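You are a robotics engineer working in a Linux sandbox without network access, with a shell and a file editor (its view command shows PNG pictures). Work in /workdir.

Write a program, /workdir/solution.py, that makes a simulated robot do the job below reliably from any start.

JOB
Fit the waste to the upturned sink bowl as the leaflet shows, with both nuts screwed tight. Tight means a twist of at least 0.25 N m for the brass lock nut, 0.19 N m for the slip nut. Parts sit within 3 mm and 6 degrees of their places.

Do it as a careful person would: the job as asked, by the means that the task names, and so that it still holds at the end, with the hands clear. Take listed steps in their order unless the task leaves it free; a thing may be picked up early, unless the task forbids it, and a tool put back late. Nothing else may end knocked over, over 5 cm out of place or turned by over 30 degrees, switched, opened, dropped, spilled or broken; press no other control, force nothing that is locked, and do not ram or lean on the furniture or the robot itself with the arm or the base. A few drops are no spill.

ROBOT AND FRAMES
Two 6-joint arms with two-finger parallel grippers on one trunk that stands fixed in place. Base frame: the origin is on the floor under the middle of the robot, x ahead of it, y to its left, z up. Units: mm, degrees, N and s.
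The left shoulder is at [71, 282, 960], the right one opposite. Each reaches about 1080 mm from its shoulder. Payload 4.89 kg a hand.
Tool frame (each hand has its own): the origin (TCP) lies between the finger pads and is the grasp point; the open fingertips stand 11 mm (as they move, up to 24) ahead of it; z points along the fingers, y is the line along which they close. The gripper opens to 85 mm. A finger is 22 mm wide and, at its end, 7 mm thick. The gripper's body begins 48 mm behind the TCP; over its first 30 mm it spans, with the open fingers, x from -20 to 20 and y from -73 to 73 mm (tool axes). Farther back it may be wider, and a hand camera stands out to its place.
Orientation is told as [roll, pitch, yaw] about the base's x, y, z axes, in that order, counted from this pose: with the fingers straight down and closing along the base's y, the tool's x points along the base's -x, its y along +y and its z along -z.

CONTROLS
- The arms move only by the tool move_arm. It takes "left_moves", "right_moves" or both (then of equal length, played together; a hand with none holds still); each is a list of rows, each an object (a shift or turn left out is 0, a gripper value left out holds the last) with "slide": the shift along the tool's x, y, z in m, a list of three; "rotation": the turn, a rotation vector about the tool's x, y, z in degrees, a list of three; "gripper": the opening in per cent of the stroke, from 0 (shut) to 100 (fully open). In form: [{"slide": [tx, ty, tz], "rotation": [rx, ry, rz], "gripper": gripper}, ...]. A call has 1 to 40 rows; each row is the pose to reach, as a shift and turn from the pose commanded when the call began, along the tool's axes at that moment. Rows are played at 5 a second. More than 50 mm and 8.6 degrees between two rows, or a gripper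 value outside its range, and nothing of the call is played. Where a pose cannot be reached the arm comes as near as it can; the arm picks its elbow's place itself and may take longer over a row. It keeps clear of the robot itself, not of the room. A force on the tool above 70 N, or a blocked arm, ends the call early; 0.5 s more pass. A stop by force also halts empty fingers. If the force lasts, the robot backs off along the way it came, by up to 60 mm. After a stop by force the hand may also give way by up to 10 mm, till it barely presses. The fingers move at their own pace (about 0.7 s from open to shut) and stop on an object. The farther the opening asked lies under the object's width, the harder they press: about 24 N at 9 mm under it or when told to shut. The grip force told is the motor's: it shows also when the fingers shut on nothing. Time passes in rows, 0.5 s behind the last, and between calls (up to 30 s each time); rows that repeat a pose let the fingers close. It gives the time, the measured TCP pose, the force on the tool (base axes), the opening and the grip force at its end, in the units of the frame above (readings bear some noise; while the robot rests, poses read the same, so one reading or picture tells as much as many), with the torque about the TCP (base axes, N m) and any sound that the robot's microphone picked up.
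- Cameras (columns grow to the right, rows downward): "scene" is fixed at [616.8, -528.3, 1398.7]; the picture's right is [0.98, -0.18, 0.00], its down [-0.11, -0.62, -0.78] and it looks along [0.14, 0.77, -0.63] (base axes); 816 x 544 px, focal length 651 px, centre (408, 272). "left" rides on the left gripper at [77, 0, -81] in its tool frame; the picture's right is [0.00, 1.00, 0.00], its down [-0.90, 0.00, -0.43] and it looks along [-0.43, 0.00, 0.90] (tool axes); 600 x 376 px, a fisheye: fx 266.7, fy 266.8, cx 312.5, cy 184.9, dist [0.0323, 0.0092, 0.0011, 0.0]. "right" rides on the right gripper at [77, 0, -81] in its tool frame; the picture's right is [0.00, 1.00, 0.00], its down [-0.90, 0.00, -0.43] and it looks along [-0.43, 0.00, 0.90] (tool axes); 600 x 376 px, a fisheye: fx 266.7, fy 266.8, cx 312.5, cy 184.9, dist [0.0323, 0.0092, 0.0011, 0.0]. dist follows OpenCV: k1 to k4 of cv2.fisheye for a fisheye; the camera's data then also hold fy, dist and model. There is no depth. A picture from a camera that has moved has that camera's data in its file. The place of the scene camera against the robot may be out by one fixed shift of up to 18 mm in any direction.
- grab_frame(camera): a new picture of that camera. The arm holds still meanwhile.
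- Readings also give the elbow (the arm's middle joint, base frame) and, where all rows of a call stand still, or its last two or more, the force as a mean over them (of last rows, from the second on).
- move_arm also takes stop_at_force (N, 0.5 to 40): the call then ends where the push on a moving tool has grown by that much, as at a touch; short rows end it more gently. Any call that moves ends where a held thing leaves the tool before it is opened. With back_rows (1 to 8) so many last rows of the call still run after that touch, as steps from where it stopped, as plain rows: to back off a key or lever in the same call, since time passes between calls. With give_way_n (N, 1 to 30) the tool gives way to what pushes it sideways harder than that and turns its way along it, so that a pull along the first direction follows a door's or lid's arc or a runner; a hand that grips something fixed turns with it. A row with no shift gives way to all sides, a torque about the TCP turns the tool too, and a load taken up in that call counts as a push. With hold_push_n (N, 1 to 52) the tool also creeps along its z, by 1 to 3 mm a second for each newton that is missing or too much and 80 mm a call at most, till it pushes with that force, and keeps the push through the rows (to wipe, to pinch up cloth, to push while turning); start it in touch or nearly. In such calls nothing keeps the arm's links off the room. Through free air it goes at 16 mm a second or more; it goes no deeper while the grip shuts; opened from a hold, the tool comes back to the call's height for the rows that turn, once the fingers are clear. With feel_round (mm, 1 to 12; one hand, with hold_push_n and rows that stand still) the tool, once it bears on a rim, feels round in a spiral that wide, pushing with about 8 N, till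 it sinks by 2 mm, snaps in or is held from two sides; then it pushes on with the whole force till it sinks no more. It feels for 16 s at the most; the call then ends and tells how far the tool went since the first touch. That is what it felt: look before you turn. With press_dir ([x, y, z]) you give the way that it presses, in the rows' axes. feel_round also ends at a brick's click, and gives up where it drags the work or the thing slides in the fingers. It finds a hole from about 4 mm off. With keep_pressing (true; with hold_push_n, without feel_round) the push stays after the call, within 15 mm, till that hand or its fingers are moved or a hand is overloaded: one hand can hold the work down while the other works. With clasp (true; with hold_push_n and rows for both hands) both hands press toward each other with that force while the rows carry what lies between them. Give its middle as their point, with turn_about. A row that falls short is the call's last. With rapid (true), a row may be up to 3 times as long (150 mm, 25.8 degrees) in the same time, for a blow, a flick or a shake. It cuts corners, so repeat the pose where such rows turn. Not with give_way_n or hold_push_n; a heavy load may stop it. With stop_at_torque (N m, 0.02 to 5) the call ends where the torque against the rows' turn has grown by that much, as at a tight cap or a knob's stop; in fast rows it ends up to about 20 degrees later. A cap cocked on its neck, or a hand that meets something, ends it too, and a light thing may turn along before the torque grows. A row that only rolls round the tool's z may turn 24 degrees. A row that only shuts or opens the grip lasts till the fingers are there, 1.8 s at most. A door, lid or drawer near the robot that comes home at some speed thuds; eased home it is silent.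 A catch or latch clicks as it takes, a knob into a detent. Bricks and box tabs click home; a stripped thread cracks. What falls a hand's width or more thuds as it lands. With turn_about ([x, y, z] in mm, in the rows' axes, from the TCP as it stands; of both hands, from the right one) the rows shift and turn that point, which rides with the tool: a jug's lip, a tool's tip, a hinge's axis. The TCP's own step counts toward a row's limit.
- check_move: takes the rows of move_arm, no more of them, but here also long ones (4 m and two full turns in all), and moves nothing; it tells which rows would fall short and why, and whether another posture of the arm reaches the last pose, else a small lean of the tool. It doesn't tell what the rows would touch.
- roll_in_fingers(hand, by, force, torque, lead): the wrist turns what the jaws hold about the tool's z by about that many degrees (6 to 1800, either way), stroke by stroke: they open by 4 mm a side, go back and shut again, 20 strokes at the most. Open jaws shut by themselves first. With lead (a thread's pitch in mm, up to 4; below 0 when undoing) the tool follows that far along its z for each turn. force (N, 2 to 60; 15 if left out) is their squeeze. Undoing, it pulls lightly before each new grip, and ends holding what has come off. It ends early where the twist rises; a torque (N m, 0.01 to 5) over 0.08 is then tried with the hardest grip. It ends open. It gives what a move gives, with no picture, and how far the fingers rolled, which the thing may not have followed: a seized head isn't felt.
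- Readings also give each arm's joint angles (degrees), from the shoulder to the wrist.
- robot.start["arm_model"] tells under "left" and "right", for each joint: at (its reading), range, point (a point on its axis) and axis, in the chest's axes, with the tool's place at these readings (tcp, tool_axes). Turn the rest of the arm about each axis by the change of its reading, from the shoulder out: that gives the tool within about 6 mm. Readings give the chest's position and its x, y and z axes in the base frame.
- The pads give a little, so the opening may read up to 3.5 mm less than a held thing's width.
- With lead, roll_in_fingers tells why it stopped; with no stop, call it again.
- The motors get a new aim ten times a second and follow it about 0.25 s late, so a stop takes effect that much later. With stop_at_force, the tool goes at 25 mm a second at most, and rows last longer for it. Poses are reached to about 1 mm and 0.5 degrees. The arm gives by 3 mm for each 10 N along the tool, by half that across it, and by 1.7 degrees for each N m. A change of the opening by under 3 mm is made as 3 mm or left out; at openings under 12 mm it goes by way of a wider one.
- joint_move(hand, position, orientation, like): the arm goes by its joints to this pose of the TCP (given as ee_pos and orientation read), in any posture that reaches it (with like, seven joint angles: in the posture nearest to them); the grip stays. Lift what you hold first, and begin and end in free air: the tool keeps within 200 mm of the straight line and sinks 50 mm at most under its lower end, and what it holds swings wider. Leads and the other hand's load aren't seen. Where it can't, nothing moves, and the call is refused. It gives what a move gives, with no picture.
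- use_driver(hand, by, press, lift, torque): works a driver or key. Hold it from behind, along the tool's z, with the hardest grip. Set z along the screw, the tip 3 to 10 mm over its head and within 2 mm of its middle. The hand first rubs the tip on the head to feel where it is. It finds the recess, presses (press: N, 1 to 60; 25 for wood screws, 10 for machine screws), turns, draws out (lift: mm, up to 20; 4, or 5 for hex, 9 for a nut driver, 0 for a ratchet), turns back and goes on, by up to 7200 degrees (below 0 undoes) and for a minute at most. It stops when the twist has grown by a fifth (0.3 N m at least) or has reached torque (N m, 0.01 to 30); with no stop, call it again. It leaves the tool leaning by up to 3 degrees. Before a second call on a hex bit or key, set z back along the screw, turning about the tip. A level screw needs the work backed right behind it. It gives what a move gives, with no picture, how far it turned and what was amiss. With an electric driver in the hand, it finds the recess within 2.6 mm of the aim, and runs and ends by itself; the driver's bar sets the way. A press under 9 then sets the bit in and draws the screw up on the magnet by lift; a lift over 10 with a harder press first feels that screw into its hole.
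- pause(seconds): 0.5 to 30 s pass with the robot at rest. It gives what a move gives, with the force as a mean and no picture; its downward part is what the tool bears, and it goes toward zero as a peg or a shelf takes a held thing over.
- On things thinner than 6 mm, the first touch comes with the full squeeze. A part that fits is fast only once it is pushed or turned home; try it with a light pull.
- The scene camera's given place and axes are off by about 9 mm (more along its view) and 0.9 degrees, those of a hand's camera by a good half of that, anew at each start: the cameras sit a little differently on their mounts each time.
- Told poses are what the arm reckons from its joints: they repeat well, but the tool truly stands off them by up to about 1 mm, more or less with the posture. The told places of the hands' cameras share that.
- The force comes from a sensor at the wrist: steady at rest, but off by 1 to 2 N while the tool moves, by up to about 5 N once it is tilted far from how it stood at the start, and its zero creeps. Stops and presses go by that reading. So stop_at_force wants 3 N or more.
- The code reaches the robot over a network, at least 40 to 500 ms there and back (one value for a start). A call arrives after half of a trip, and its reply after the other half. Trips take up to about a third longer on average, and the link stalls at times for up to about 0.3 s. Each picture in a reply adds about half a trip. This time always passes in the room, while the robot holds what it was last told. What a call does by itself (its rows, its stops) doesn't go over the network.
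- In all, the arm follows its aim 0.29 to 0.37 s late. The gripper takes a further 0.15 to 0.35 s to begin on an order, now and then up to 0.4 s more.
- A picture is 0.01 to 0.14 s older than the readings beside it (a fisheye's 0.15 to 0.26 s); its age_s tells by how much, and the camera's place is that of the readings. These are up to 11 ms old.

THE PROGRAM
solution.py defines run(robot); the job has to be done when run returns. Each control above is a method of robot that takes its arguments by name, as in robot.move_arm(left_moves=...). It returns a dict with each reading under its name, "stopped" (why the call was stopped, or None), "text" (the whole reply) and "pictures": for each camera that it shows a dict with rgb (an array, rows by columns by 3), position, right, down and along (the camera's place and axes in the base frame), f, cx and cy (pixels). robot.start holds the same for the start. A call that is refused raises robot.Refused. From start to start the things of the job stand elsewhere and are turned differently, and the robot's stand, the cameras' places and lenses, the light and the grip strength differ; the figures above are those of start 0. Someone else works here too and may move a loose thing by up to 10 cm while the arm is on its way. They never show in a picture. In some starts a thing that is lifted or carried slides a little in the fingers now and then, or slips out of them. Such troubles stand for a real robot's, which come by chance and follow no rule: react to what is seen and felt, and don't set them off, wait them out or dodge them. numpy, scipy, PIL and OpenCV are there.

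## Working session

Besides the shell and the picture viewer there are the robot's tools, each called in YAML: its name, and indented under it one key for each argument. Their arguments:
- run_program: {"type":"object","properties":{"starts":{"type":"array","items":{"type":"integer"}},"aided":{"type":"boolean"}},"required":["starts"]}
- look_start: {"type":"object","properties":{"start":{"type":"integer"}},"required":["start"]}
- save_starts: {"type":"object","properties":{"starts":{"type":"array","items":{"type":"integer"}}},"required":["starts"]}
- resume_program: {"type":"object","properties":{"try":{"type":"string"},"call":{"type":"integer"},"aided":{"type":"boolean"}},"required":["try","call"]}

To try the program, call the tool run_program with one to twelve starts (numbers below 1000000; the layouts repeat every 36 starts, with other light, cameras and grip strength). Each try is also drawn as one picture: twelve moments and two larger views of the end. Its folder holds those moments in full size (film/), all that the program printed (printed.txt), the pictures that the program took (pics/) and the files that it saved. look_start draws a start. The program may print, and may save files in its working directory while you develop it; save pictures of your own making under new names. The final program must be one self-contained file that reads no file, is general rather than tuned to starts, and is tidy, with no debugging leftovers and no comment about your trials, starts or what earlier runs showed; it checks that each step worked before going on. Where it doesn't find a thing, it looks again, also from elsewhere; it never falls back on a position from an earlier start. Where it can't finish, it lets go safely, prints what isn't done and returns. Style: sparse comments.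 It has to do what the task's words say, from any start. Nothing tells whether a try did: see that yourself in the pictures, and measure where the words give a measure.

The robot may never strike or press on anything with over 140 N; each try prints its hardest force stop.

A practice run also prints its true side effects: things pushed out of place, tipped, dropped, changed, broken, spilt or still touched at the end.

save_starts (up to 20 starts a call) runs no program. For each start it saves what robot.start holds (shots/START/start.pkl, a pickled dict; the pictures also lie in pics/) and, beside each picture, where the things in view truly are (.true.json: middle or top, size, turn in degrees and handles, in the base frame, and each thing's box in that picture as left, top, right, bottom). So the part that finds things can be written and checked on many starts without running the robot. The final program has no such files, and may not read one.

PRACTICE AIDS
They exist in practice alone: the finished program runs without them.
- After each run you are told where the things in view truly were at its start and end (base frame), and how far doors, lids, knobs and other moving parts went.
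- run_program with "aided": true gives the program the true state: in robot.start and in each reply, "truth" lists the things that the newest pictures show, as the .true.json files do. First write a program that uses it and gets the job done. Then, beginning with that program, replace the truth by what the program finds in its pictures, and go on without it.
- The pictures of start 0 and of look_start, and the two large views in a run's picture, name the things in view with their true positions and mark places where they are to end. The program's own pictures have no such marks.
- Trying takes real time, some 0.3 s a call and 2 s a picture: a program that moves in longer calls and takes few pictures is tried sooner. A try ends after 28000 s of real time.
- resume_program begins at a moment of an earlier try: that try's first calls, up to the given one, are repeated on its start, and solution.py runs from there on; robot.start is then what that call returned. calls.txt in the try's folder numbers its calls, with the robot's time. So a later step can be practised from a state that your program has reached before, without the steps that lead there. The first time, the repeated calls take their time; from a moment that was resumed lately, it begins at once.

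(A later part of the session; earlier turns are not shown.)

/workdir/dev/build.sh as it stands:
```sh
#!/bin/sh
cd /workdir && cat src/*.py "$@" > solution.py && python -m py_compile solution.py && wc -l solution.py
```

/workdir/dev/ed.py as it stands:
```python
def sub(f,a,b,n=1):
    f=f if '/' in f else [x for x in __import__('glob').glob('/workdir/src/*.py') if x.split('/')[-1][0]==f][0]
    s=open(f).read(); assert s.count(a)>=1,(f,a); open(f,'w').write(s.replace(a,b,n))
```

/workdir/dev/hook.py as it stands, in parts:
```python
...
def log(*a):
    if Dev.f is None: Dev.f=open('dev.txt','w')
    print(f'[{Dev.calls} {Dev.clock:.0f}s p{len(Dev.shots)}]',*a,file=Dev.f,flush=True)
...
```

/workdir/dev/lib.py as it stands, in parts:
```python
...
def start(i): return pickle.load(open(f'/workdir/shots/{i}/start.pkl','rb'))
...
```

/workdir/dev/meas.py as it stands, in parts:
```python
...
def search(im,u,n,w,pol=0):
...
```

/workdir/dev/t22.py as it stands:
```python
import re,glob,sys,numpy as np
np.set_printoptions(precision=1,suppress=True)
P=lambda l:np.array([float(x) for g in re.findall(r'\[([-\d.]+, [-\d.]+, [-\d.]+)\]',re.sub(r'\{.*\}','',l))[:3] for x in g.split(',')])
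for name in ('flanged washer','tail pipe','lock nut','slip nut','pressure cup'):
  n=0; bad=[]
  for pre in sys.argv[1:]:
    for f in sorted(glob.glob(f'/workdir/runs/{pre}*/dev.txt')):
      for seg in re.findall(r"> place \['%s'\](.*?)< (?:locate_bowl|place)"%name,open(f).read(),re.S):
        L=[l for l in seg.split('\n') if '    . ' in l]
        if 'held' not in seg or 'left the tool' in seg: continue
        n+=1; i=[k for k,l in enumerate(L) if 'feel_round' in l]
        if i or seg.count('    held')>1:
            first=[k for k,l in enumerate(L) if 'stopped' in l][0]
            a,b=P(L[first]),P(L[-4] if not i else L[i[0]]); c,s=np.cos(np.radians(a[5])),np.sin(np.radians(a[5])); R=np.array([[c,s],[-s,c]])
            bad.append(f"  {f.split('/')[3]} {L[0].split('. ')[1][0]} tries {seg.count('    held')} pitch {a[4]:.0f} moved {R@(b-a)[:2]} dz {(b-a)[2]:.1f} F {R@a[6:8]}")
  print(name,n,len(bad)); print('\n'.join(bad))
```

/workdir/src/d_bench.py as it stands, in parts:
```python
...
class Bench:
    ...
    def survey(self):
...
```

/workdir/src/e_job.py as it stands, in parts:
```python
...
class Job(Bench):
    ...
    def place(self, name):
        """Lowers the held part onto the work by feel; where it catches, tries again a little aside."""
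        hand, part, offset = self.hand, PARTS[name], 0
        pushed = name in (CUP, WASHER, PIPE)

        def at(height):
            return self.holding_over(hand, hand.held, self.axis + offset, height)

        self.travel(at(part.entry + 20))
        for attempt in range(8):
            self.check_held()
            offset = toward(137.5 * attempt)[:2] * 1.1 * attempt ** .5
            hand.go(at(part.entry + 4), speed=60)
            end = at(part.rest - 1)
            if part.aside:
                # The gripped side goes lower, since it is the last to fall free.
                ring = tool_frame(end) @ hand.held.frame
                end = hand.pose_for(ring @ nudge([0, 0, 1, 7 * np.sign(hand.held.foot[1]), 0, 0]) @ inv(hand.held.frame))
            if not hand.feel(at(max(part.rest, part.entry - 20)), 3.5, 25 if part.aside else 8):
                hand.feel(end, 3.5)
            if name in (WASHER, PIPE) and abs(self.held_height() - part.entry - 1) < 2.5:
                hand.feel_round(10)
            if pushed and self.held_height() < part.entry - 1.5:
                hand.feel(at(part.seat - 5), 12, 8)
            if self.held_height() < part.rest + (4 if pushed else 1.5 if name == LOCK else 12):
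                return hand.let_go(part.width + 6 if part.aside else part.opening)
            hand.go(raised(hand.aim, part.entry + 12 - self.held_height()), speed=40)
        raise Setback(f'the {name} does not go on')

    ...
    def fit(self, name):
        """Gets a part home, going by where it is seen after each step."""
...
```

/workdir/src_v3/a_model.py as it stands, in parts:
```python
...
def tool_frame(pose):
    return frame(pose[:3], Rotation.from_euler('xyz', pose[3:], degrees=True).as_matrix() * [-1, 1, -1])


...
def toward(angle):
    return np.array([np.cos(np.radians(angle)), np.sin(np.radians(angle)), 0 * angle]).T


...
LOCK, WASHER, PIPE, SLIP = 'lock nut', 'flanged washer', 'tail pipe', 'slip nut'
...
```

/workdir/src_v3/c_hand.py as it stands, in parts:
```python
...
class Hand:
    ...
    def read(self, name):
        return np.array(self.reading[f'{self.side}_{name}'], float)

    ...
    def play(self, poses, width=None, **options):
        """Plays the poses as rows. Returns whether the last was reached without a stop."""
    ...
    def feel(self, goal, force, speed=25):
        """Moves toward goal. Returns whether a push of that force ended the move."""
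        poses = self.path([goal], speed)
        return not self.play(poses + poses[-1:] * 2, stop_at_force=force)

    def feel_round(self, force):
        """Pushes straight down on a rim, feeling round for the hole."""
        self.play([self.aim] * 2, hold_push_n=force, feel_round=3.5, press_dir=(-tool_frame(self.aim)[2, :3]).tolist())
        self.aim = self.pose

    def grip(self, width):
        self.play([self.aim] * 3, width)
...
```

```bash
cd /workdir && cat dev/l.sh; cat dev/ed.py; python dev/t22.py 026 030; grep -n "feel_round" runs/030_start112/dev.txt | cut -c1-260; n=$(grep -n "feel_round" runs/030_start112/dev.txt | head -1 | cut -d: -f1); sed -n "$((n-8)),$((n+14))p" runs/030_start112/dev.txt | cut -c1-250
```

```text
#!/bin/sh
# l.sh run fromcall tocall [all]
f=/workdir/runs/$1/dev.txt
awk -v a=$2 -v b=$3 '{n=substr($1,2)+0; if(n>=a&&n<=b) print}' $f | if [ -z "$4" ]; then grep -v '    \. '; else cat; fi | sed 's/  */ /g; s/ foot \[[^]]*\]//g; s/the force on the tool changed by as much as was asked.*/FSTOP/' | cut -c1-${W:-230}
def sub(f,a,b,n=1):
    f=f if '/' in f else [x for x in __import__('glob').glob('/workdir/src/*.py') if x.split('/')[-1][0]==f][0]
    s=open(f).read(); assert s.count(a)>=1,(f,a); open(f,'w').write(s.replace(a,b,n))
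flanged washer 14 7
  026_start100 r tries 1 pitch 0 moved [0.1 0.5] dz -6.3 F [-0.7 -0.1]
  026_start104 r tries 1 pitch -0 moved [-0.2  0.4] dz -6.1 F [0.9 0.1]
  030_start106 l tries 1 pitch -0 moved [-0.1  0.3] dz -6.6 F [-0.7 -0.5]
  030_start109 r tries 1 pitch 0 moved [ 0.  -0.1] dz -6.0 F [ 0.1 -0.5]
  030_start110 r tries 1 pitch 0 moved [-0.1  0.1] dz -6.7 F [0.1 0.7]
  030_start112 r tries 1 pitch 0 moved [-1.4  0.1] dz -6.3 F [-1.8 -0.5]
  030_start113 r tries 1 pitch -0 moved [ 0.6 -0.3] dz -6.5 F [ 0.9 -1. ]
tail pipe 14 0

lock nut 14 1
  030_start112 r tries 2 pitch -0 moved [-0.9  0.9] dz -3.5 F [-1.5 -1.4]
slip nut 14 0

pressure cup 14 0

273:[221 636s p47]     . r 2 {'hold_push_n': 10, 'feel_round': 3.5, 'press_dir': [0.0005915104143643814, 0.0012202486289711989, 0.9999990805539339]} [877.9, -150.0, 907.1] [0.0, 0.2, 18.9] F [-1.53, -1.43, 8.93] T [0.1, -0.01, -0.01] w 26.8 g 18.5 stopped in r
[216 610s p46] < pick True
[216 610s p46] > place ['flanged washer']
[217 616s p46]     . r 23  [878.4, -150.2, 934.0] [-0.4, 0.0, 18.1] F [-0.74, -1.08, 0.95] T [0.16, -0.11, 0.0] w 27.2 g 18.3   
[218 616s p47]     note flanged washer q0.81 foot [ 877.56 -150.98  900.99] tilt 0.4
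[218 616s p47]     note sink bowl q0.76 foot [ 877.93 -150.15  738.86] tilt 0.0
[218 616s p47]     held flanged washer q0.81 foot [ 877.56 -150.98  900.99] tilt 0.4 in tool [ 1.42  0.02 33.2 ]
[219 619s p47]     . r 4  [879.4, -149.8, 917.6] [-0.4, 0.0, 18.1] F [-0.54, -1.39, 1.02] T [0.21, -0.09, 0.01] w 27.2 g 18.3   
[220 621s p47]     . r 10 {'stop_at_force': 3.5} [879.3, -149.7, 913.4] [-0.4, 0.0, 18.1] F [-1.6, -1.0, 1.8] T [0.15, -0.15, 0.01] w 27.2 g 18.5 stopped in row 6 (right hand): the force on the tool changed by as much as was asked; the   
[221 636s p47]     . r 2 {'hold_push_n': 10, 'feel_round': 3.5, 'press_dir': [0.0005915104143643814, 0.0012202486289711989, 0.9999990805539339]} [877.9, -150.0, 907.1] [0.0, 0.2, 18.9] F [-1.53, -1.43, 8.93] T [0.1, -0.01, -0.01] w 26.8 g 18.5 stoppe
[222 638s p47]     . r 6 {'stop_at_force': 12} [878.2, -150.0, 907.1] [0.0, -0.3, 18.7] F [-8.81, -2.13, 13.82] T [0.12, -0.12, 0.0] w 26.8 g 18.3 stopped in row 6 (right hand): the force on the tool changed by as much as was asked; the   
[223 640s p47]     . r 3  [878.8, -149.7, 906.3] [0.0, -0.3, 18.6] F [-1.32, -0.93, 2.18] T [0.11, -0.17, 0.0] w 34.4 g 0.1   
[224 642s p47]     . r 3  [878.4, -150.0, 925.8] [0.0, -0.3, 18.6] F [-1.39, -1.14, 1.0] T [0.19, -0.18, -0.01] w 34.4 g 0.0   
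[225 645s p47]     . r 9  [879.7, -151.1, 951.5] [-0.3, -18.6, 53.1] F [-0.68, -0.64, 0.68] T [0.13, -0.04, 0.01] w 85.1 g 0.0   
[227 649s p48]     . r 13  [878.6, -151.2, 951.4] [0.3, -18.5, -17.2] F [-1.27, -1.86, 0.06] T [0.21, -0.17, 0.09] w 85.1 g 0.0   
[228 649s p49] < locate_bowl sink bowl q0.68 foot [ 877.69 -150.29  739.43] tilt 0.0
[228 649s p49] < inspect flanged washer q0.87 foot [ 878.22 -150.28  873.24] tilt 0.1 0s
[228 649s p49] > fit ['tail pipe']
[228 649s p49] < choose_grasp right pose [ 704. -239.  801.    0.    0.   20.] lean 0 stop None 0.1s
[228 649s p49] > pick ['tail pipe']
[229 653s p49]     . r 11  [704.5, -238.7, 885.6] [-0.1, -0.5, 19.7] F [-0.63, -1.26, 0.92] T [0.25, -0.15, 0.01] w 85.1 g 0.1   
[230 654s p49]     . r 3  [704.4, -238.3, 887.5] [-0.1, 0.0, 20.2] F [-0.7, -0.77, 1.4] T [0.09, -0.06, 0.0] w 85.1 g 0.0   
[231 654s p50]     note tail pipe q0.74 foot [ 703.07 -239.55  739.98] tilt 0.0
[232 657s p50]     . r 3  [704.4, -238.4, 887.5] [-0.1, 0.0, 20.1] F [-0.5, -0.69, 1.36] T [0.08, -0.07, -0.02] w 46.0 g 0.0   
```

```bash
cd /workdir && grep -h "feel_round" runs/030_*/dev.txt runs/026_*/dev.txt | sed "s/.*press_dir': \[[^]]*\]}//" | cut -c1-250; ls runs/030_start112; grep -n "^ *22[0-3]" runs/030_start112/calls.txt | cut -c1-400; cat runs/030_start112/printed.txt | tail -5
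```

```text
 [865.3, 86.0, 899.3] [-0.1, -0.5, -23.3] F [-0.64, -0.83, 8.36] T [0.04, -0.02, 0.09] w 28.1 g 17.5   
 [647.7, 70.2, 900.8] [-0.1, 0.5, 40.0] F [-1.61, -1.86, 7.33] T [0.09, 0.03, -0.03] w 26.9 g 17.9 stopped in row 2 (right hand): it sank and bears again, or is held from two sides; the com  
 [639.9, 59.1, 916.2] [0.1, -0.1, 40.0] F [-2.27, -0.56, 7.07] T [-0.13, 0.12, -0.01] w 27.2 g 16.6 stopped in row 2 (right hand): it sank and bears again, or is held from two sides; the com  
 [877.9, -150.0, 907.1] [0.0, 0.2, 18.9] F [-1.53, -1.43, 8.93] T [0.1, -0.01, -0.01] w 26.8 g 18.5 stopped in row 2 (right hand): the force on the tool passed its limit at 70 N (the reading  
 [814.2, -5.5, 916.5] [-0.1, -0.2, 29.3] F [-0.24, -1.97, 6.98] T [0.0, 0.13, -0.01] w 28.1 g 18.1 stopped in row 2 (right hand): it sank and bears again, or is held from two sides; the com  
 [803.4, -20.0, 907.8] [0.0, 0.0, 28.5] F [-2.02, -0.75, 6.62] T [0.08, -0.12, 0.01] w 27.6 g 19.2 stopped in row 2 (right hand): it sank and bears again, or is held from two sides; the com  
 [659.2, 29.0, 900.4] [0.0, -0.2, 37.3] F [-0.48, -1.37, 6.51] T [-0.16, -0.03, 0.03] w 27.5 g 18.2 stopped in row 2 (right hand): it sank and bears again, or is held from two sides; the com  
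calls.txt
dev.txt
film
film.png
log.pkl
pics
printed.txt
solution.py
220:220 620.8 s move_arm
221:221 636.3 s move_arm
222:222 638.3 s move_arm
223:223 640.3 s move_arm
```

```bash
cd /workdir && python - <<'E'
exec(open('dev/ed.py').read())
sub('c','''    def feel_round(self, force):
        """Pushes straight down on a rim, feeling round for the hole."""
        self.play([self.aim] * 2, hold_push_n=force, feel_round=3.5, press_dir=(-tool_frame(self.aim)[2, :3]).tolist())
        self.aim = self.pose

''','')
sub('e','''                hand.feel_round(10)
''','''                hand.feel(at(part.seat), 6, 5)
''')
E
cat > dev/x3.py <<'E'
# washer, pipe and slip nut with a deliberate aiming error
import random
_aim=Job.aim_at_work
def aim(self,last=None):
    _aim(self,last); d=X.off*toward(X.rng.uniform(0,360))[:2]; self.axis=self.axis+d; log('OFFSET',d)
Job.aim_at_work=aim
class X: off=2.
def run(robot):
    X.rng=random.Random(str(robot.start['pictures']['scene']['position']))
    X.off=X.rng.choice([1.5,2.,2.5,3.])
    job=Job(robot); job.survey()
    for name in (WASHER,PIPE): job.fit(name)
E
dev/build.sh dev/hook.py dev/x3.py
```

```text
1404 solution.py
```

run_program:
  starts: [4,6,9,12,20,22]
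  aided: true

```text
start 4: the program ran to its end; ended at 176 s after 85 calls; force stops 0; side effects: none; picture: runs/031_start4/film.png
truly, at the start (base frame, mm): rubber seal middle [809.0, 45.0, 764.0], turned -95.0 degrees; fibre ring middle [952.0, 33.0, 763.0], turned -95.0 degrees; pressure cup middle [863.0, -423.0, 768.0], turned -89.0 degrees; flanged washer middle [935.0, -325.0, 756.0], turned 103.0 degrees; tail pipe middle [702.0, -239.0, 779.0], turned -70.0 degrees; brass lock nut middle [721.0, -324.0, 751.0], turned -99.0 degrees; slip nut middle [740.0, -429.0, 755.0], turned -80.0 degrees; chamber gasket middle [755.0, -554.0, 764.0], turned -98.0 degrees; gasket board middle [829.0, -565.0, 754.0], turned -98.0 degrees; knurled hub nut middle [663.0, -779.0, 757.0], turned -98.0 degrees
truly, at the end (base frame, mm): rubber seal middle [809.0, 45.0, 764.0], turned -95.0 degrees; fibre ring middle [952.0, 33.0, 763.0], turned -95.0 degrees; pressure cup middle [863.0, -423.0, 768.0], turned -89.0 degrees; flanged washer middle [877.0, -152.0, 890.0], turned 112.0 degrees; tail pipe middle [876.0, -153.0, 923.0], turned -72.0 degrees; brass lock nut middle [721.0, -324.0, 751.0], turned -99.0 degrees; slip nut middle [740.0, -429.0, 755.0], turned -80.0 degrees; upturned sink bowl middle [877.0, -152.0, 817.0], turned -98.0 degrees; sink waste leaflet middle [1123.0, -186.0, 879.0], turned -98.0 degrees; ring board middle [881.0, 39.0, 754.0], turned -95.0 degrees

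start 6: the program ran to its end; ended at 216 s after 98 calls; force stops 0; side effects: none; picture: runs/031_start6/film.png
truly, at the start (base frame, mm): rubber seal middle [691.0, 235.0, 756.0], turned -88.0 degrees; fibre ring middle [835.0, 239.0, 755.0], turned -88.0 degrees; pressure cup middle [862.0, -191.0, 760.0], turned -94.0 degrees; flanged washer middle [625.0, 16.0, 748.0], turned 177.0 degrees; tail pipe middle [781.0, -313.0, 771.0], turned -85.0 degrees; brass lock nut middle [678.0, -195.0, 743.0], turned -17.0 degrees; slip nut middle [700.0, -294.0, 747.0], turned -105.0 degrees; chamber gasket middle [759.0, -425.0, 756.0], turned -85.0 degrees; gasket board middle [833.0, -419.0, 746.0], turned -85.0 degrees; splash guard middle [913.0, -412.0, 765.0], turned -85.0 degrees; ring board middle [763.0, 237.0, 746.0], turned -88.0 degrees; knurled hub nut middle [719.0, -665.0, 749.0], turned -85.0 degrees; upturned sink bowl middle [789.0, -6.0, 809.0], turned -85.0 degrees; grind ring middle [922.0, -557.0, 755.0], turned -85.0 degrees; steel turntable middle [815.0, -657.0, 748.0], turned -85.0 degrees
truly, at the end (base frame, mm): rubber seal middle [691.0, 235.0, 756.0], turned -88.0 degrees; fibre ring middle [835.0, 239.0, 755.0], turned -88.0 degrees; pressure cup middle [862.0, -191.0, 760.0], turned -94.0 degrees; flanged washer middle [790.0, -7.0, 882.0], turned -175.0 degrees; tail pipe middle [791.0, -7.0, 915.0], turned -61.0 degrees; brass lock nut middle [678.0, -195.0, 743.0], turned -17.0 degrees; slip nut middle [700.0, -294.0, 747.0], turned -105.0 degrees; upturned sink bowl middle [789.0, -6.0, 809.0], turned -85.0 degrees; sink waste leaflet middle [1037.0, 14.0, 871.0], turned -85.0 degrees; ring board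 middle [763.0, 237.0, 746.0], turned -88.0 degrees

start 9: the program ran to its end; ended at 194 s after 87 calls; force stops 0; side effects: none; picture: runs/031_start9/film.png
truly, at the start (base frame, mm): rubber seal middle [664.0, 312.0, 766.0], turned -95.0 degrees; fibre ring middle [808.0, 299.0, 765.0], turned -95.0 degrees; pressure cup middle [838.0, -95.0, 770.0], turned -83.0 degrees; flanged washer middle [960.0, -173.0, 757.0], turned 68.0 degrees; tail pipe middle [784.0, -197.0, 781.0], turned -15.0 degrees; brass lock nut middle [707.0, -84.0, 753.0], turned -69.0 degrees; slip nut middle [707.0, -186.0, 757.0], turned -3.0 degrees; upturned sink bowl middle [778.0, 93.0, 819.0], turned -85.0 degrees; ring board middle [736.0, 305.0, 756.0], turned -95.0 degrees; chamber gasket middle [752.0, -326.0, 766.0], turned -85.0 degrees
truly, at the end (base frame, mm): rubber seal middle [664.0, 312.0, 766.0], turned -95.0 degrees; fibre ring middle [808.0, 299.0, 765.0], turned -95.0 degrees; pressure cup middle [838.0, -95.0, 770.0], turned -83.0 degrees; flanged washer middle [777.0, 92.0, 891.0], turned 85.0 degrees; tail pipe middle [777.0, 92.0, 925.0], turned 1.0 degrees; brass lock nut middle [707.0, -84.0, 753.0], turned -69.0 degrees; slip nut middle [707.0, -186.0, 757.0], turned -3.0 degrees; upturned sink bowl middle [778.0, 93.0, 819.0], turned -85.0 degrees; sink waste leaflet middle [1026.0, 116.0, 881.0], turned -85.0 degrees; ring board middle [736.0, 305.0, 756.0], turned -95.0 degrees

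start 12: the program ran to its end; ended at 235 s after 118 calls; force stops 0; side effects: none; picture: runs/031_start12/film.png
truly, at the start (base frame, mm): rubber seal middle [754.0, 30.0, 763.0], turned -98.0 degrees; fibre ring middle [896.0, 9.0, 762.0], turned -98.0 degrees; pressure cup middle [834.0, -456.0, 767.0], turned 2.0 degrees; flanged washer middle [660.0, -172.0, 754.0], turned -148.0 degrees; tail pipe middle [734.0, -461.0, 778.0], turned -101.0 degrees; brass lock nut middle [726.0, -360.0, 750.0], turned 98.0 degrees; slip nut middle [636.0, -443.0, 754.0], turned 170.0 degrees; chamber gasket middle [669.0, -599.0, 763.0], turned -101.0 degrees; ring board middle [825.0, 19.0, 753.0], turned -98.0 degrees; upturned sink bowl middle [810.0, -203.0, 816.0], turned -101.0 degrees
truly, at the end (base frame, mm): rubber seal middle [754.0, 30.0, 763.0], turned -98.0 degrees; fibre ring middle [896.0, 9.0, 762.0], turned -98.0 degrees; pressure cup middle [834.0, -456.0, 767.0], turned 2.0 degrees; flanged washer middle [810.0, -203.0, 888.0], turned -152.0 degrees; tail pipe middle [810.0, -203.0, 922.0], turned -75.0 degrees; brass lock nut middle [726.0, -360.0, 750.0], turned 98.0 degrees; slip nut middle [636.0, -443.0, 754.0], turned 170.0 degrees; upturned sink bowl middle [810.0, -202.0, 816.0], turned -101.0 degrees; sink waste leaflet middle [1054.0, -249.0, 878.0], turned -101.0 degrees; ring board middle [825.0, 19.0, 753.0], turned -98.0 degrees

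start 20: the program ran to its end; ended at 193 s after 93 calls; force stops 0; side effects: none; picture: runs/031_start20/film.png
truly, at the start (base frame, mm): rubber seal middle [766.0, 194.0, 760.0], turned -87.0 degrees; fibre ring middle [910.0, 201.0, 759.0], turned -87.0 degrees; pressure cup middle [960.0, -269.0, 763.0], turned -78.0 degrees; flanged washer middle [970.0, -163.0, 751.0], turned -77.0 degrees; tail pipe middle [840.0, -290.0, 774.0], turned -19.0 degrees; brass lock nut middle [751.0, -182.0, 747.0], turned 29.0 degrees; slip nut middle [762.0, -302.0, 750.0], turned -77.0 degrees; chamber gasket middle [828.0, -426.0, 760.0], turned -87.0 degrees
truly, at the end (base frame, mm): rubber seal middle [766.0, 194.0, 760.0], turned -87.0 degrees; fibre ring middle [910.0, 201.0, 759.0], turned -87.0 degrees; pressure cup middle [960.0, -269.0, 763.0], turned -78.0 degrees; flanged washer middle [875.0, -10.0, 885.0], turned -30.0 degrees; tail pipe middle [874.0, -10.0, 919.0], turned -7.0 degrees; brass lock nut middle [751.0, -182.0, 747.0], turned 29.0 degrees; slip nut middle [762.0, -302.0, 750.0], turned -77.0 degrees; upturned sink bowl middle [875.0, -9.0, 813.0], turned -88.0 degrees; sink waste leaflet middle [1120.0, 5.0, 874.0], turned -87.0 degrees; ring board middle [838.0, 197.0, 750.0], turned -87.0 degrees

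start 22: the program ran to its end; ended at 223 s after 105 calls; force stops 0; side effects: none; picture: runs/031_start22/film.png
truly, at the start (base frame, mm): rubber seal middle [725.0, 60.0, 757.0], turned -104.0 degrees; fibre ring middle [865.0, 26.0, 756.0], turned -104.0 degrees; pressure cup middle [750.0, -390.0, 761.0], turned -103.0 degrees; flanged washer middle [606.0, -175.0, 748.0], turned 160.0 degrees; tail pipe middle [785.0, -536.0, 772.0], turned -97.0 degrees; brass lock nut middle [588.0, -326.0, 744.0], turned 91.0 degrees; slip nut middle [657.0, -472.0, 748.0], turned 59.0 degrees; ring board middle [795.0, 43.0, 747.0], turned -104.0 degrees; upturned sink bowl middle [755.0, -199.0, 810.0], turned -104.0 degrees; chamber gasket middle [592.0, -586.0, 757.0], turned -104.0 degrees
truly, at the end (base frame, mm): rubber seal middle [725.0, 60.0, 757.0], turned -104.0 degrees; fibre ring middle [865.0, 26.0, 756.0], turned -104.0 degrees; pressure cup middle [750.0, -390.0, 761.0], turned -103.0 degrees; flanged washer middle [756.0, -199.0, 882.0], turned 165.0 degrees; tail pipe middle [756.0, -200.0, 916.0], turned -101.0 degrees; brass lock nut middle [588.0, -326.0, 744.0], turned 91.0 degrees; slip nut middle [657.0, -472.0, 748.0], turned 59.0 degrees; upturned sink bowl middle [755.0, -199.0, 810.0], turned -104.0 degrees; sink waste leaflet middle [996.0, -258.0, 872.0], turned -104.0 degrees; ring board middle [795.0, 43.0, 747.0], turned -104.0 degrees
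```

```bash
cd /workdir && cat > dev/t23.py <<'E'
import re,glob,sys,numpy as np
for f in sorted(glob.glob(f'/workdir/runs/{sys.argv[1]}*/dev.txt')):
    print('==',f.split('/')[3])
    on=False; off=''
    for l in open(f):
        if 'OFFSET' in l: off=l.split('OFFSET')[1].strip()
        if '> place' in l: on=True; print(' ',l.split('> ')[1].strip(),'off',off)
        if '< locate_bowl' in l: on=False
        if 'SETBACK' in l: print('   ',l.strip()[:120])
        if on and 'stop_at_force' in l:
            m=re.search(r"force': ([\d.]+)\} (\[.*?\]) \[.*?\] F (\[.*?\]).* w ([\d.]+)",l); print('     ',m.group(1),m.group(2),m.group(3),m.group(4),'STOP' if 'stopped' in l else '')
        if on and '    held' in l: print('    held',re.search(r'tilt [\d.]+',l).group(0),l.split('in tool')[1].strip())
E
python dev/t23.py 031
```

```text
== 031_start12
  place ['flanged washer'] off [2.88 0.83]
    held tilt 0.2 [ 0.63 -0.05 33.56]
    held tilt 0.2 [ 0.58 -0.12 33.54]
    held tilt 0.2 [ 0.6  -0.12 33.51]
    held tilt 0.2 [ 0.6  -0.1  33.49]
    held tilt 0.2 [ 0.63 -0.1  33.48]
  place ['tail pipe'] off [-2.99 -0.18]
    held tilt 0.5 [ 0.37 -0.23 63.12]
    held tilt 0.4 [ 0.3  -0.28 63.14]
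    held tilt 0.4 [ 0.3  -0.24 63.15]
    held tilt 0.4 [ 0.24 -0.31 63.16]
    held tilt 0.4 [ 0.23 -0.28 63.15]
    held tilt 0.4 [ 0.2  -0.23 63.14]
== 031_start20
  place ['flanged washer'] off [1.5  0.04]
    held tilt 0.1 [ 6.29 -0.12 34.43]
    held tilt 0.1 [ 6.34 -0.24 34.42]
    held tilt 9.7 [ 3.61  0.35 34.87]
    held tilt 5.8 [ 2.51 -0.05 35.26]
  place ['tail pipe'] off [-1.05 -1.08]
    held tilt 0.1 [ 8.29 -0.14 64.35]
== 031_start22
  place ['flanged washer'] off [ 0.74 -2.91]
    held tilt 0.1 [ 1.02 -0.05 32.62]
    held tilt 0.2 [ 1.   -0.07 32.61]
    held tilt 0.1 [ 0.98 -0.09 32.61]
    held tilt 0.2 [ 0.98 -0.04 32.61]
    held tilt 0.2 [ 0.97 -0.12 32.61]
    held tilt 0.3 [ 1.01 -0.07 32.61]
    held tilt 0.3 [ 0.99 -0.08 32.61]
  place ['tail pipe'] off [2.68 1.35]
    held tilt 0.1 [ 0.58 -0.09 63.55]
    held tilt 1.5 [ 1.67 -0.02 63.39]
    held tilt 0.1 [ 1.62  0.05 63.36]
== 031_start4
  place ['flanged washer'] off [0.07 1.5 ]
    held tilt 0.1 [ 1.63 -0.08 33.09]
    held tilt 0.1 [ 1.63 -0.05 33.09]
    held tilt 0.1 [ 1.58 -0.1  33.09]
    held tilt 0.1 [ 1.61 -0.06 33.08]
    held tilt 0.1 [ 1.61 -0.07 33.09]
  place ['tail pipe'] off [ 0.9 -1.2]
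    held tilt 0.3 [ 0.68 -0.3  63.06]
== 031_start6
  place ['flanged washer'] off [ 2.   -0.07]
    held tilt 0.2 [ 0.62 -0.08 33.49]
    held tilt 0.1 [ 0.6  -0.11 33.47]
  place ['tail pipe'] off [ 1.04 -1.71]
    held tilt 1.2 [-1.45 -0.15 67.18]
== 031_start9
  place ['flanged washer'] off [-2.89 -0.79]
    held tilt 0.1 [ 5.02  0.04 33.58]
    held tilt 0.1 [ 5.01  0.06 33.59]
    held tilt 0.2 [ 5.03  0.1  33.6 ]
    held tilt 0.2 [ 4.88  0.18 33.62]
    held tilt 0.2 [ 5.    0.17 33.61]
    held tilt 0.2 [ 5.02  0.19 33.62]
  place ['tail pipe'] off [-2.26 -1.98]
    held tilt 0.2 [ 2.98 -0.03 64.78]
```

```bash
cd /workdir && rm -rf src_v4 && cp -r src src_v4 && dev/build.sh dev/hook.py
```

```text
1392 solution.py
```

run_program:
  starts: [114,115,116,117,118,119,120,121]

```text
start 114: the program ran to its end; ended at 1276 s after 530 calls; force stops 0; side effects: none; picture: runs/032_start114/film.png
truly, at the start (base frame, mm): rubber seal middle [691.0, 235.0, 757.0], turned -88.0 degrees; fibre ring middle [835.0, 239.0, 756.0], turned -88.0 degrees; pressure cup middle [862.0, -191.0, 760.0], turned -94.0 degrees; flanged washer middle [625.0, 16.0, 748.0], turned 177.0 degrees; tail pipe middle [781.0, -313.0, 771.0], turned -85.0 degrees; brass lock nut middle [678.0, -195.0, 744.0], turned -17.0 degrees; slip nut middle [700.0, -294.0, 747.0], turned -105.0 degrees; chamber gasket middle [759.0, -425.0, 757.0], turned -85.0 degrees; knurled hub nut middle [719.0, -665.0, 750.0], turned -85.0 degrees; gasket board middle [833.0, -419.0, 747.0], turned -85.0 degrees; ring board middle [763.0, 237.0, 747.0], turned -88.0 degrees; upturned sink bowl middle [789.0, -6.0, 810.0], turned -85.0 degrees
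truly, at the end (base frame, mm): rubber seal middle [790.0, -7.0, 805.0], turned -110.0 degrees; fibre ring middle [790.0, -7.0, 808.0], turned -110.0 degrees; pressure cup middle [791.0, -7.0, 830.0], turned -87.0 degrees; flanged washer middle [790.0, -6.0, 882.0], turned 166.0 degrees; tail pipe middle [790.0, -7.0, 916.0], turned -52.0 degrees; brass lock nut middle [790.0, -7.0, 856.0], turned -33.0 degrees; slip nut middle [790.0, -7.0, 881.0], turned -82.0 degrees
Trying again: the part slipped out of the fingers.
Trying again: the part slipped out of the fingers.
Trying again: the part slipped out of the fingers.
Trying again: the part slipped out of the fingers.
Trying again: the part slipped out of the fingers.
Trying again: the part slipped out of the fingers.

start 115: the program ran to its end; ended at 764 s after 314 calls; force stops 0; side effects: none; picture: runs/032_start115/film.png
truly, at the start (base frame, mm): rubber seal middle [785.0, 111.0, 767.0], turned -88.0 degrees; fibre ring middle [929.0, 117.0, 766.0], turned -88.0 degrees; pressure cup middle [946.0, -304.0, 770.0], turned -92.0 degrees; flanged washer middle [730.0, -14.0, 758.0], turned 69.0 degrees; tail pipe middle [825.0, -271.0, 781.0], turned 172.0 degrees; brass lock nut middle [739.0, -239.0, 754.0], turned -84.0 degrees; slip nut middle [816.0, -354.0, 757.0], turned 121.0 degrees; chamber gasket middle [799.0, -498.0, 767.0], turned -92.0 degrees
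truly, at the end (base frame, mm): rubber seal middle [881.0, -87.0, 815.0], turned -80.0 degrees; fibre ring middle [880.0, -85.0, 818.0], turned -76.0 degrees; pressure cup middle [881.0, -86.0, 840.0], turned -83.0 degrees; flanged washer middle [880.0, -86.0, 892.0], turned 95.0 degrees; tail pipe middle [880.0, -86.0, 926.0], turned -177.0 degrees; brass lock nut middle [880.0, -86.0, 867.0], turned -95.0 degrees; slip nut middle [880.0, -86.0, 891.0], turned 140.0 degrees

start 116: the program ran to its end; ended at 907 s after 335 calls; force stops 0; side effects: none; picture: runs/032_start116/film.png
truly, at the start (base frame, mm): rubber seal middle [750.0, 242.0, 767.0], turned -91.0 degrees; fibre ring middle [894.0, 239.0, 766.0], turned -91.0 degrees; pressure cup middle [915.0, -196.0, 770.0], turned -82.0 degrees; flanged washer middle [961.0, -306.0, 758.0], turned -5.0 degrees; tail pipe middle [674.0, -48.0, 781.0], turned -53.0 degrees; brass lock nut middle [769.0, -177.0, 754.0], turned -83.0 degrees; slip nut middle [680.0, -177.0, 757.0], turned 2.0 degrees; chamber gasket middle [780.0, -404.0, 767.0], turned -88.0 degrees; gasket board middle [855.0, -402.0, 757.0], turned -88.0 degrees
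truly, at the end (base frame, mm): rubber seal middle [832.0, 12.0, 815.0], turned -110.0 degrees; fibre ring middle [831.0, 13.0, 818.0], turned -112.0 degrees; pressure cup middle [832.0, 12.0, 840.0], turned -63.0 degrees; tail pipe middle [832.0, 13.0, 926.0], turned -51.0 degrees; brass lock nut middle [832.0, 13.0, 867.0], turned -55.0 degrees; slip nut middle [832.0, 13.0, 891.0], turned 8.0 degrees

start 117: the program ran to its end; ended at 778 s after 334 calls; force stops 0; side effects: none; picture: runs/032_start117/film.png
truly, at the start (base frame, mm): rubber seal middle [664.0, 312.0, 763.0], turned -95.0 degrees; fibre ring middle [807.0, 299.0, 762.0], turned -95.0 degrees; pressure cup middle [838.0, -95.0, 767.0], turned -83.0 degrees; flanged washer middle [960.0, -173.0, 754.0], turned 68.0 degrees; tail pipe middle [784.0, -196.0, 778.0], turned -15.0 degrees; brass lock nut middle [707.0, -84.0, 750.0], turned -69.0 degrees; slip nut middle [707.0, -186.0, 754.0], turned -3.0 degrees; chamber gasket middle [752.0, -326.0, 763.0], turned -85.0 degrees; gasket board middle [827.0, -319.0, 753.0], turned -85.0 degrees; knurled hub nut middle [715.0, -565.0, 756.0], turned -85.0 degrees; upturned sink bowl middle [778.0, 93.0, 816.0], turned -85.0 degrees; ring board middle [736.0, 306.0, 753.0], turned -95.0 degrees; splash guard middle [907.0, -311.0, 772.0], turned -85.0 degrees; steel turntable middle [811.0, -556.0, 755.0], turned -85.0 degrees; grind ring middle [917.0, -456.0, 762.0], turned -85.0 degrees
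truly, at the end (base frame, mm): rubber seal middle [780.0, 93.0, 811.0], turned -110.0 degrees; fibre ring middle [778.0, 93.0, 814.0], turned -110.0 degrees; pressure cup middle [780.0, 93.0, 836.0], turned -70.0 degrees; tail pipe middle [779.0, 93.0, 922.0], turned 1.0 degrees; brass lock nut middle [779.0, 93.0, 863.0], turned -79.0 degrees; slip nut middle [779.0, 93.0, 887.0], turned 12.0 degrees

start 118: the program ran to its end; ended at 820 s after 363 calls; force stops 0; side effects: none; picture: runs/032_start118/film.png
truly, at the start (base frame, mm): rubber seal middle [773.0, 18.0, 751.0], turned -99.0 degrees; fibre ring middle [915.0, -5.0, 750.0], turned -99.0 degrees; pressure cup middle [844.0, -462.0, 754.0], turned -104.0 degrees; flanged washer middle [860.0, -360.0, 742.0], turned -39.0 degrees; tail pipe middle [745.0, -378.0, 765.0], turned 150.0 degrees; brass lock nut middle [662.0, -354.0, 738.0], turned -103.0 degrees; slip nut middle [644.0, -432.0, 741.0], turned -130.0 degrees; chamber gasket middle [679.0, -579.0, 751.0], turned -101.0 degrees; gasket board middle [753.0, -593.0, 741.0], turned -101.0 degrees
truly, at the end (base frame, mm): rubber seal middle [820.0, -182.0, 799.0], turned -80.0 degrees; fibre ring middle [819.0, -182.0, 802.0], turned -85.0 degrees; pressure cup middle [820.0, -182.0, 824.0], turned -88.0 degrees; flanged washer middle [819.0, -182.0, 876.0], turned -18.0 degrees; tail pipe middle [819.0, -181.0, 910.0], turned 165.0 degrees; brass lock nut middle [819.0, -182.0, 850.0], turned -161.0 degrees; slip nut middle [819.0, -182.0, 875.0], turned -98.0 degrees
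Trying again: the part slipped out of the fingers.

start 119: the program ran to its end; ended at 788 s after 313 calls; force stops 0; side effects: none; picture: runs/032_start119/film.png
truly, at the start (base frame, mm): rubber seal middle [621.0, 314.0, 759.0], turned -77.0 degrees; fibre ring middle [762.0, 347.0, 758.0], turned -77.0 degrees; pressure cup middle [840.0, -105.0, 763.0], turned -82.0 degrees; flanged washer middle [971.0, -142.0, 751.0], turned -86.0 degrees; tail pipe middle [593.0, 37.0, 774.0], turned -21.0 degrees; brass lock nut middle [687.0, -96.0, 746.0], turned 60.0 degrees; slip nut middle [742.0, -197.0, 750.0], turned -48.0 degrees; ring board middle [692.0, 330.0, 749.0], turned -77.0 degrees; chamber gasket middle [756.0, -315.0, 759.0], turned -81.0 degrees; upturned sink bowl middle [753.0, 105.0, 812.0], turned -81.0 degrees; gasket board middle [830.0, -303.0, 749.0], turned -81.0 degrees; knurled hub nut middle [735.0, -557.0, 752.0], turned -81.0 degrees; splash guard middle [909.0, -290.0, 768.0], turned -81.0 degrees
truly, at the end (base frame, mm): rubber seal middle [755.0, 105.0, 807.0], turned -112.0 degrees; fibre ring middle [755.0, 105.0, 810.0], turned -113.0 degrees; pressure cup middle [755.0, 105.0, 833.0], turned -67.0 degrees; tail pipe middle [755.0, 105.0, 918.0], turned -25.0 degrees; brass lock nut middle [754.0, 105.0, 859.0], turned 34.0 degrees; slip nut middle [754.0, 105.0, 883.0], turned -22.0 degrees

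start 120: the program ran to its end; ended at 767 s after 305 calls; force stops 0; side effects: none; picture: runs/032_start120/film.png
truly, at the start (base frame, mm): rubber seal middle [754.0, 30.0, 758.0], turned -98.0 degrees; fibre ring middle [896.0, 9.0, 757.0], turned -98.0 degrees; pressure cup middle [834.0, -456.0, 762.0], turned 2.0 degrees; flanged washer middle [660.0, -172.0, 749.0], turned -148.0 degrees; tail pipe middle [734.0, -461.0, 773.0], turned -101.0 degrees; brass lock nut middle [726.0, -360.0, 745.0], turned 98.0 degrees; slip nut middle [636.0, -443.0, 749.0], turned 170.0 degrees; chamber gasket middle [669.0, -599.0, 758.0], turned -101.0 degrees; ring board middle [825.0, 19.0, 748.0], turned -98.0 degrees; upturned sink bowl middle [810.0, -203.0, 811.0], turned -101.0 degrees; gasket board middle [743.0, -612.0, 748.0], turned -101.0 degrees; splash guard middle [821.0, -627.0, 767.0], turned -101.0 degrees
truly, at the end (base frame, mm): rubber seal middle [811.0, -203.0, 806.0], turned -84.0 degrees; fibre ring middle [811.0, -204.0, 809.0], turned -68.0 degrees; pressure cup middle [811.0, -204.0, 831.0], turned 15.0 degrees; flanged washer middle [811.0, -204.0, 883.0], turned -128.0 degrees; tail pipe middle [810.0, -204.0, 917.0], turned -56.0 degrees; brass lock nut middle [811.0, -203.0, 858.0], turned 74.0 degrees; slip nut middle [811.0, -203.0, 882.0], turned -139.0 degrees

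start 121: the program ran to its end; ended at 789 s after 315 calls; force stops 0; side effects: none; picture: runs/032_start121/film.png
truly, at the start (base frame, mm): rubber seal middle [740.0, 18.0, 767.0], turned -110.0 degrees; fibre ring middle [876.0, -31.0, 766.0], turned -110.0 degrees; pressure cup middle [816.0, -420.0, 771.0], turned 80.0 degrees; flanged washer middle [648.0, -401.0, 759.0], turned -91.0 degrees; tail pipe middle [892.0, -527.0, 782.0], turned 70.0 degrees; brass lock nut middle [601.0, -245.0, 754.0], turned 167.0 degrees; slip nut middle [627.0, -489.0, 758.0], turned -109.0 degrees; chamber gasket middle [627.0, -618.0, 767.0], turned -102.0 degrees; gasket board middle [700.0, -633.0, 757.0], turned -102.0 degrees; splash guard middle [779.0, -649.0, 776.0], turned -102.0 degrees; ring board middle [808.0, -7.0, 757.0], turned -110.0 degrees; upturned sink bowl middle [774.0, -224.0, 820.0], turned -102.0 degrees; grind ring middle [747.0, -790.0, 766.0], turned -102.0 degrees; knurled hub nut middle [521.0, -836.0, 760.0], turned -102.0 degrees; steel turntable middle [616.0, -856.0, 759.0], turned -102.0 degrees
truly, at the end (base frame, mm): rubber seal middle [775.0, -223.0, 815.0], turned -86.0 degrees; fibre ring middle [775.0, -223.0, 818.0], turned -87.0 degrees; pressure cup middle [774.0, -223.0, 841.0], turned 93.0 degrees; flanged washer middle [775.0, -223.0, 893.0], turned -75.0 degrees; tail pipe middle [774.0, -223.0, 926.0], turned 75.0 degrees; brass lock nut middle [774.0, -223.0, 867.0], turned 133.0 degrees; slip nut middle [774.0, -223.0, 891.0], turned -68.0 degrees
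```

```bash
cd /workdir; python dev/sum.py 032; grep -n -B3 "left the tool" runs/032_start114/dev.txt runs/032_start118/dev.txt | sed 's/  */ /g' | cut -c14-230
```

```text
114 [39, 180, 68, 49, 370, 52, 315, 203] slip6 miss1 press2 held9 find8 tight2 [0.5, 0.35]  1307 cpu 94 MB 356
115 [35, 179, 62, 44, 181, 40, 39, 184] press1 held7 tight2 [0.48, 0.62]  886 cpu 44 MB 281
116 [38, 183, 44, 69, 216, 64, 77, 216] miss1 press1 held7 find1 tight2 [0.51, 0.3]  1004 cpu 48 MB 324
117 [33, 135, 39, 58, 192, 69, 58, 194] press1 held9 find1 tight2 [0.4, 0.32]  936 cpu 48 MB 318
118 [35, 165, 94, 44, 184, 63, 57, 178] slip1 press2 held11 find2 tight2 [0.49, 0.39]  975 cpu 65 MB 327
119 [34, 144, 42, 61, 198, 60, 42, 207] press1 held7 tight2 [0.53, 0.34]  955 cpu 44 MB 281
120 [37, 179, 41, 47, 188, 42, 43, 190] press1 held7 tight2 [0.55, 0.36]  919 cpu 45 MB 287
121 [37, 180, 42, 45, 189, 41, 63, 192] press1 held7 find1 tight2 [0.51, 0.34]  993 cpu 48 MB 326
t114/dev.txt-161-[127 352s p37] . r 5 [678.9, -194.6, 790.4] [-0.3, -0.1, 12.8] F [-0.29, -0.06, -1.52] T [-0.02, -0.02, 0.0] w 56.2 g 19.3 
t114/dev.txt-162-[127 352s p37] < pick True
t114/dev.txt-163-[127 352s p37] > place ['lock nut']
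t114/dev.txt:164:[128 354s p37] . r 26 [710.5, -140.4, 817.7] [-0.4, -0.1, 17.6] F [-0.3, 0.5, -0.1] T [-0.08, -0.05, 0.01] w 51.1 g 0.1 stopped in row 7 (right hand): the held thing left the tool; the commanded pose 

t114/dev.txt-214-[174 453s p56] . r 5 [777.0, -221.3, 791.1] [0.6, -0.2, 18.2] F [-0.29, -0.53, -1.06] T [0.11, -0.01, -0.01] w 56.2 g 19.4 
t114/dev.txt-215-[174 453s p56] < pick True
t114/dev.txt-216-[174 453s p56] > place ['lock nut']
t114/dev.txt:217:[175 457s p56] . r 25 [783.7, -99.5, 895.9] [0.1, 0.0, 24.3] F [0.3, -0.3, -0.3] T [0.04, 0.04, 0.0] w 50.7 g 0.0 stopped in row 15 (right hand): the held thing left the tool; the commanded pose is no

t114/dev.txt-382-[317 793s p88] . r 10 {'stop_at_force': 4} [780.7, -313.1, 802.3] [0.1, 0.2, 12.7] F [-0.15, -0.73, -0.28] T [0.11, 0.0, 0.01] w 46.0 g 0.1 
t114/dev.txt-383-[318 793s p89] note tail pipe q0.90 foot [ 780.37 -312.92 738.82] tilt 0.2
t114/dev.txt-384-[319 796s p89] . r 3 [780.7, -313.1, 802.3] [0.0, 0.2, 12.7] F [-0.15, -0.86, -0.04] T [0.11, 0.02, 0.0] w 32.4 g 19.5 
t114/dev.txt:385:[320 798s p89] . r 5 [780.8, -312.9, 831.9] [0.0, 0.1, 12.7] F [-0.12, -0.58, -0.78] T [0.04, 0.0, -0.01] w 27.7 g 0.0 stopped in row 5 (right hand): the held thing left the tool; the commanded pose i

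t114/dev.txt-414-[347 854s p100] . r 10 {'stop_at_force': 4} [778.9, -310.4, 803.6] [-0.1, 0.4, 9.1] F [0.07, -0.58, -0.56] T [0.04, 0.0, 0.0] w 46.0 g 0.2 
t114/dev.txt-415-[348 854s p101] note tail pipe q0.90 foot [ 778.99 -311.05 738.82] tilt 0.2
t114/dev.txt-416-[349 857s p101] . r 3 [778.9, -310.4, 803.7] [-0.1, 0.4, 9.1] F [0.07, -0.61, -0.48] T [0.07, -0.04, 0.0] w 31.6 g 19.4 
t114/dev.txt:417:[350 858s p101] . r 5 [778.9, -310.3, 833.2] [-0.1, 0.4, 9.1] F [-0.37, -0.56, -0.75] T [0.04, -0.02, -0.03] w 27.3 g 0.0 stopped in row 5 (right hand): the held thing left the tool; the commanded pos

t114/dev.txt-445-[376 912s p112] . r 10 {'stop_at_force': 4} [779.1, -311.6, 803.7] [-0.2, 0.5, 3.5] F [-0.1, -0.27, -0.83] T [0.06, -0.04, 0.02] w 46.4 g 0.1 
t114/dev.txt-446-[377 912s p113] note tail pipe q0.94 foot [ 778.88 -312.38 738.95] tilt 0.3
t114/dev.txt-447-[378 915s p113] . r 3 [779.1, -311.7, 803.8] [-0.2, 0.5, 3.5] F [-0.21, -0.37, -0.64] T [0.05, -0.01, 0.02] w 31.6 g 18.7 
t114/dev.txt:448:[379 917s p113] . r 5 [778.9, -311.6, 833.5] [-0.2, 0.4, 3.5] F [-0.3, -0.55, -0.49] T [0.05, -0.05, -0.01] w 27.7 g 0.1 stopped in row 5 (right hand): the held thing left the tool; the commanded pose

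t114/dev.txt-477-[406 972s p124] . r 10 {'stop_at_force': 4} [779.3, -311.4, 802.9] [-0.2, 0.1, 7.9] F [0.19, -0.16, -0.21] T [0.0, 0.05, 0.02] w 46.4 g 0.1 
t114/dev.txt-478-[407 972s p125] note tail pipe q0.90 foot [ 778.49 -311.65 738.95] tilt 0.2
t114/dev.txt-479-[408 974s p125] . r 3 [779.4, -311.5, 802.1] [-0.2, 0.1, 7.9] F [0.31, -0.27, -0.22] T [0.01, 0.01, 0.02] w 32.0 g 19.0 
t114/dev.txt:480:[409 976s p125] . r 5 [778.8, -311.2, 832.2] [-0.2, 0.0, 7.9] F [0.0, -0.72, -0.89] T [0.11, 0.04, -0.01] w 27.3 g 0.0 stopped in row 5 (right hand): the held thing left the tool; the commanded pose i

t118/dev.txt-98-[77 211s p22] . r 6 {'stop_at_force': 4} [905.8, -53.4, 769.0] [-0.3, -3.0, -10.0] F [-0.31, -0.63, 0.15] T [0.07, -0.04, 0.05] w 28.1 g 0.0 
t118/dev.txt-99-[78 211s p23] note fibre ring q0.89 foot [915.56 -4.76 748.91] tilt 0.0
t118/dev.txt-100-[79 213s p23] . r 3 [905.8, -53.4, 769.1] [-0.3, -3.0, -10.0] F [-0.45, -0.7, 0.3] T [0.08, -0.08, 0.04] w 13.1 g 17.5 
t118/dev.txt:101:[80 215s p23] . r 5 [905.5, -53.5, 799.5] [0.1, -2.8, -10.0] F [-0.32, 0.18, -0.75] T [-0.07, -0.03, 0.01] w 8.5 g 0.1 stopped in row 5 (right hand): the held thing left the tool; the commanded pose i
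```

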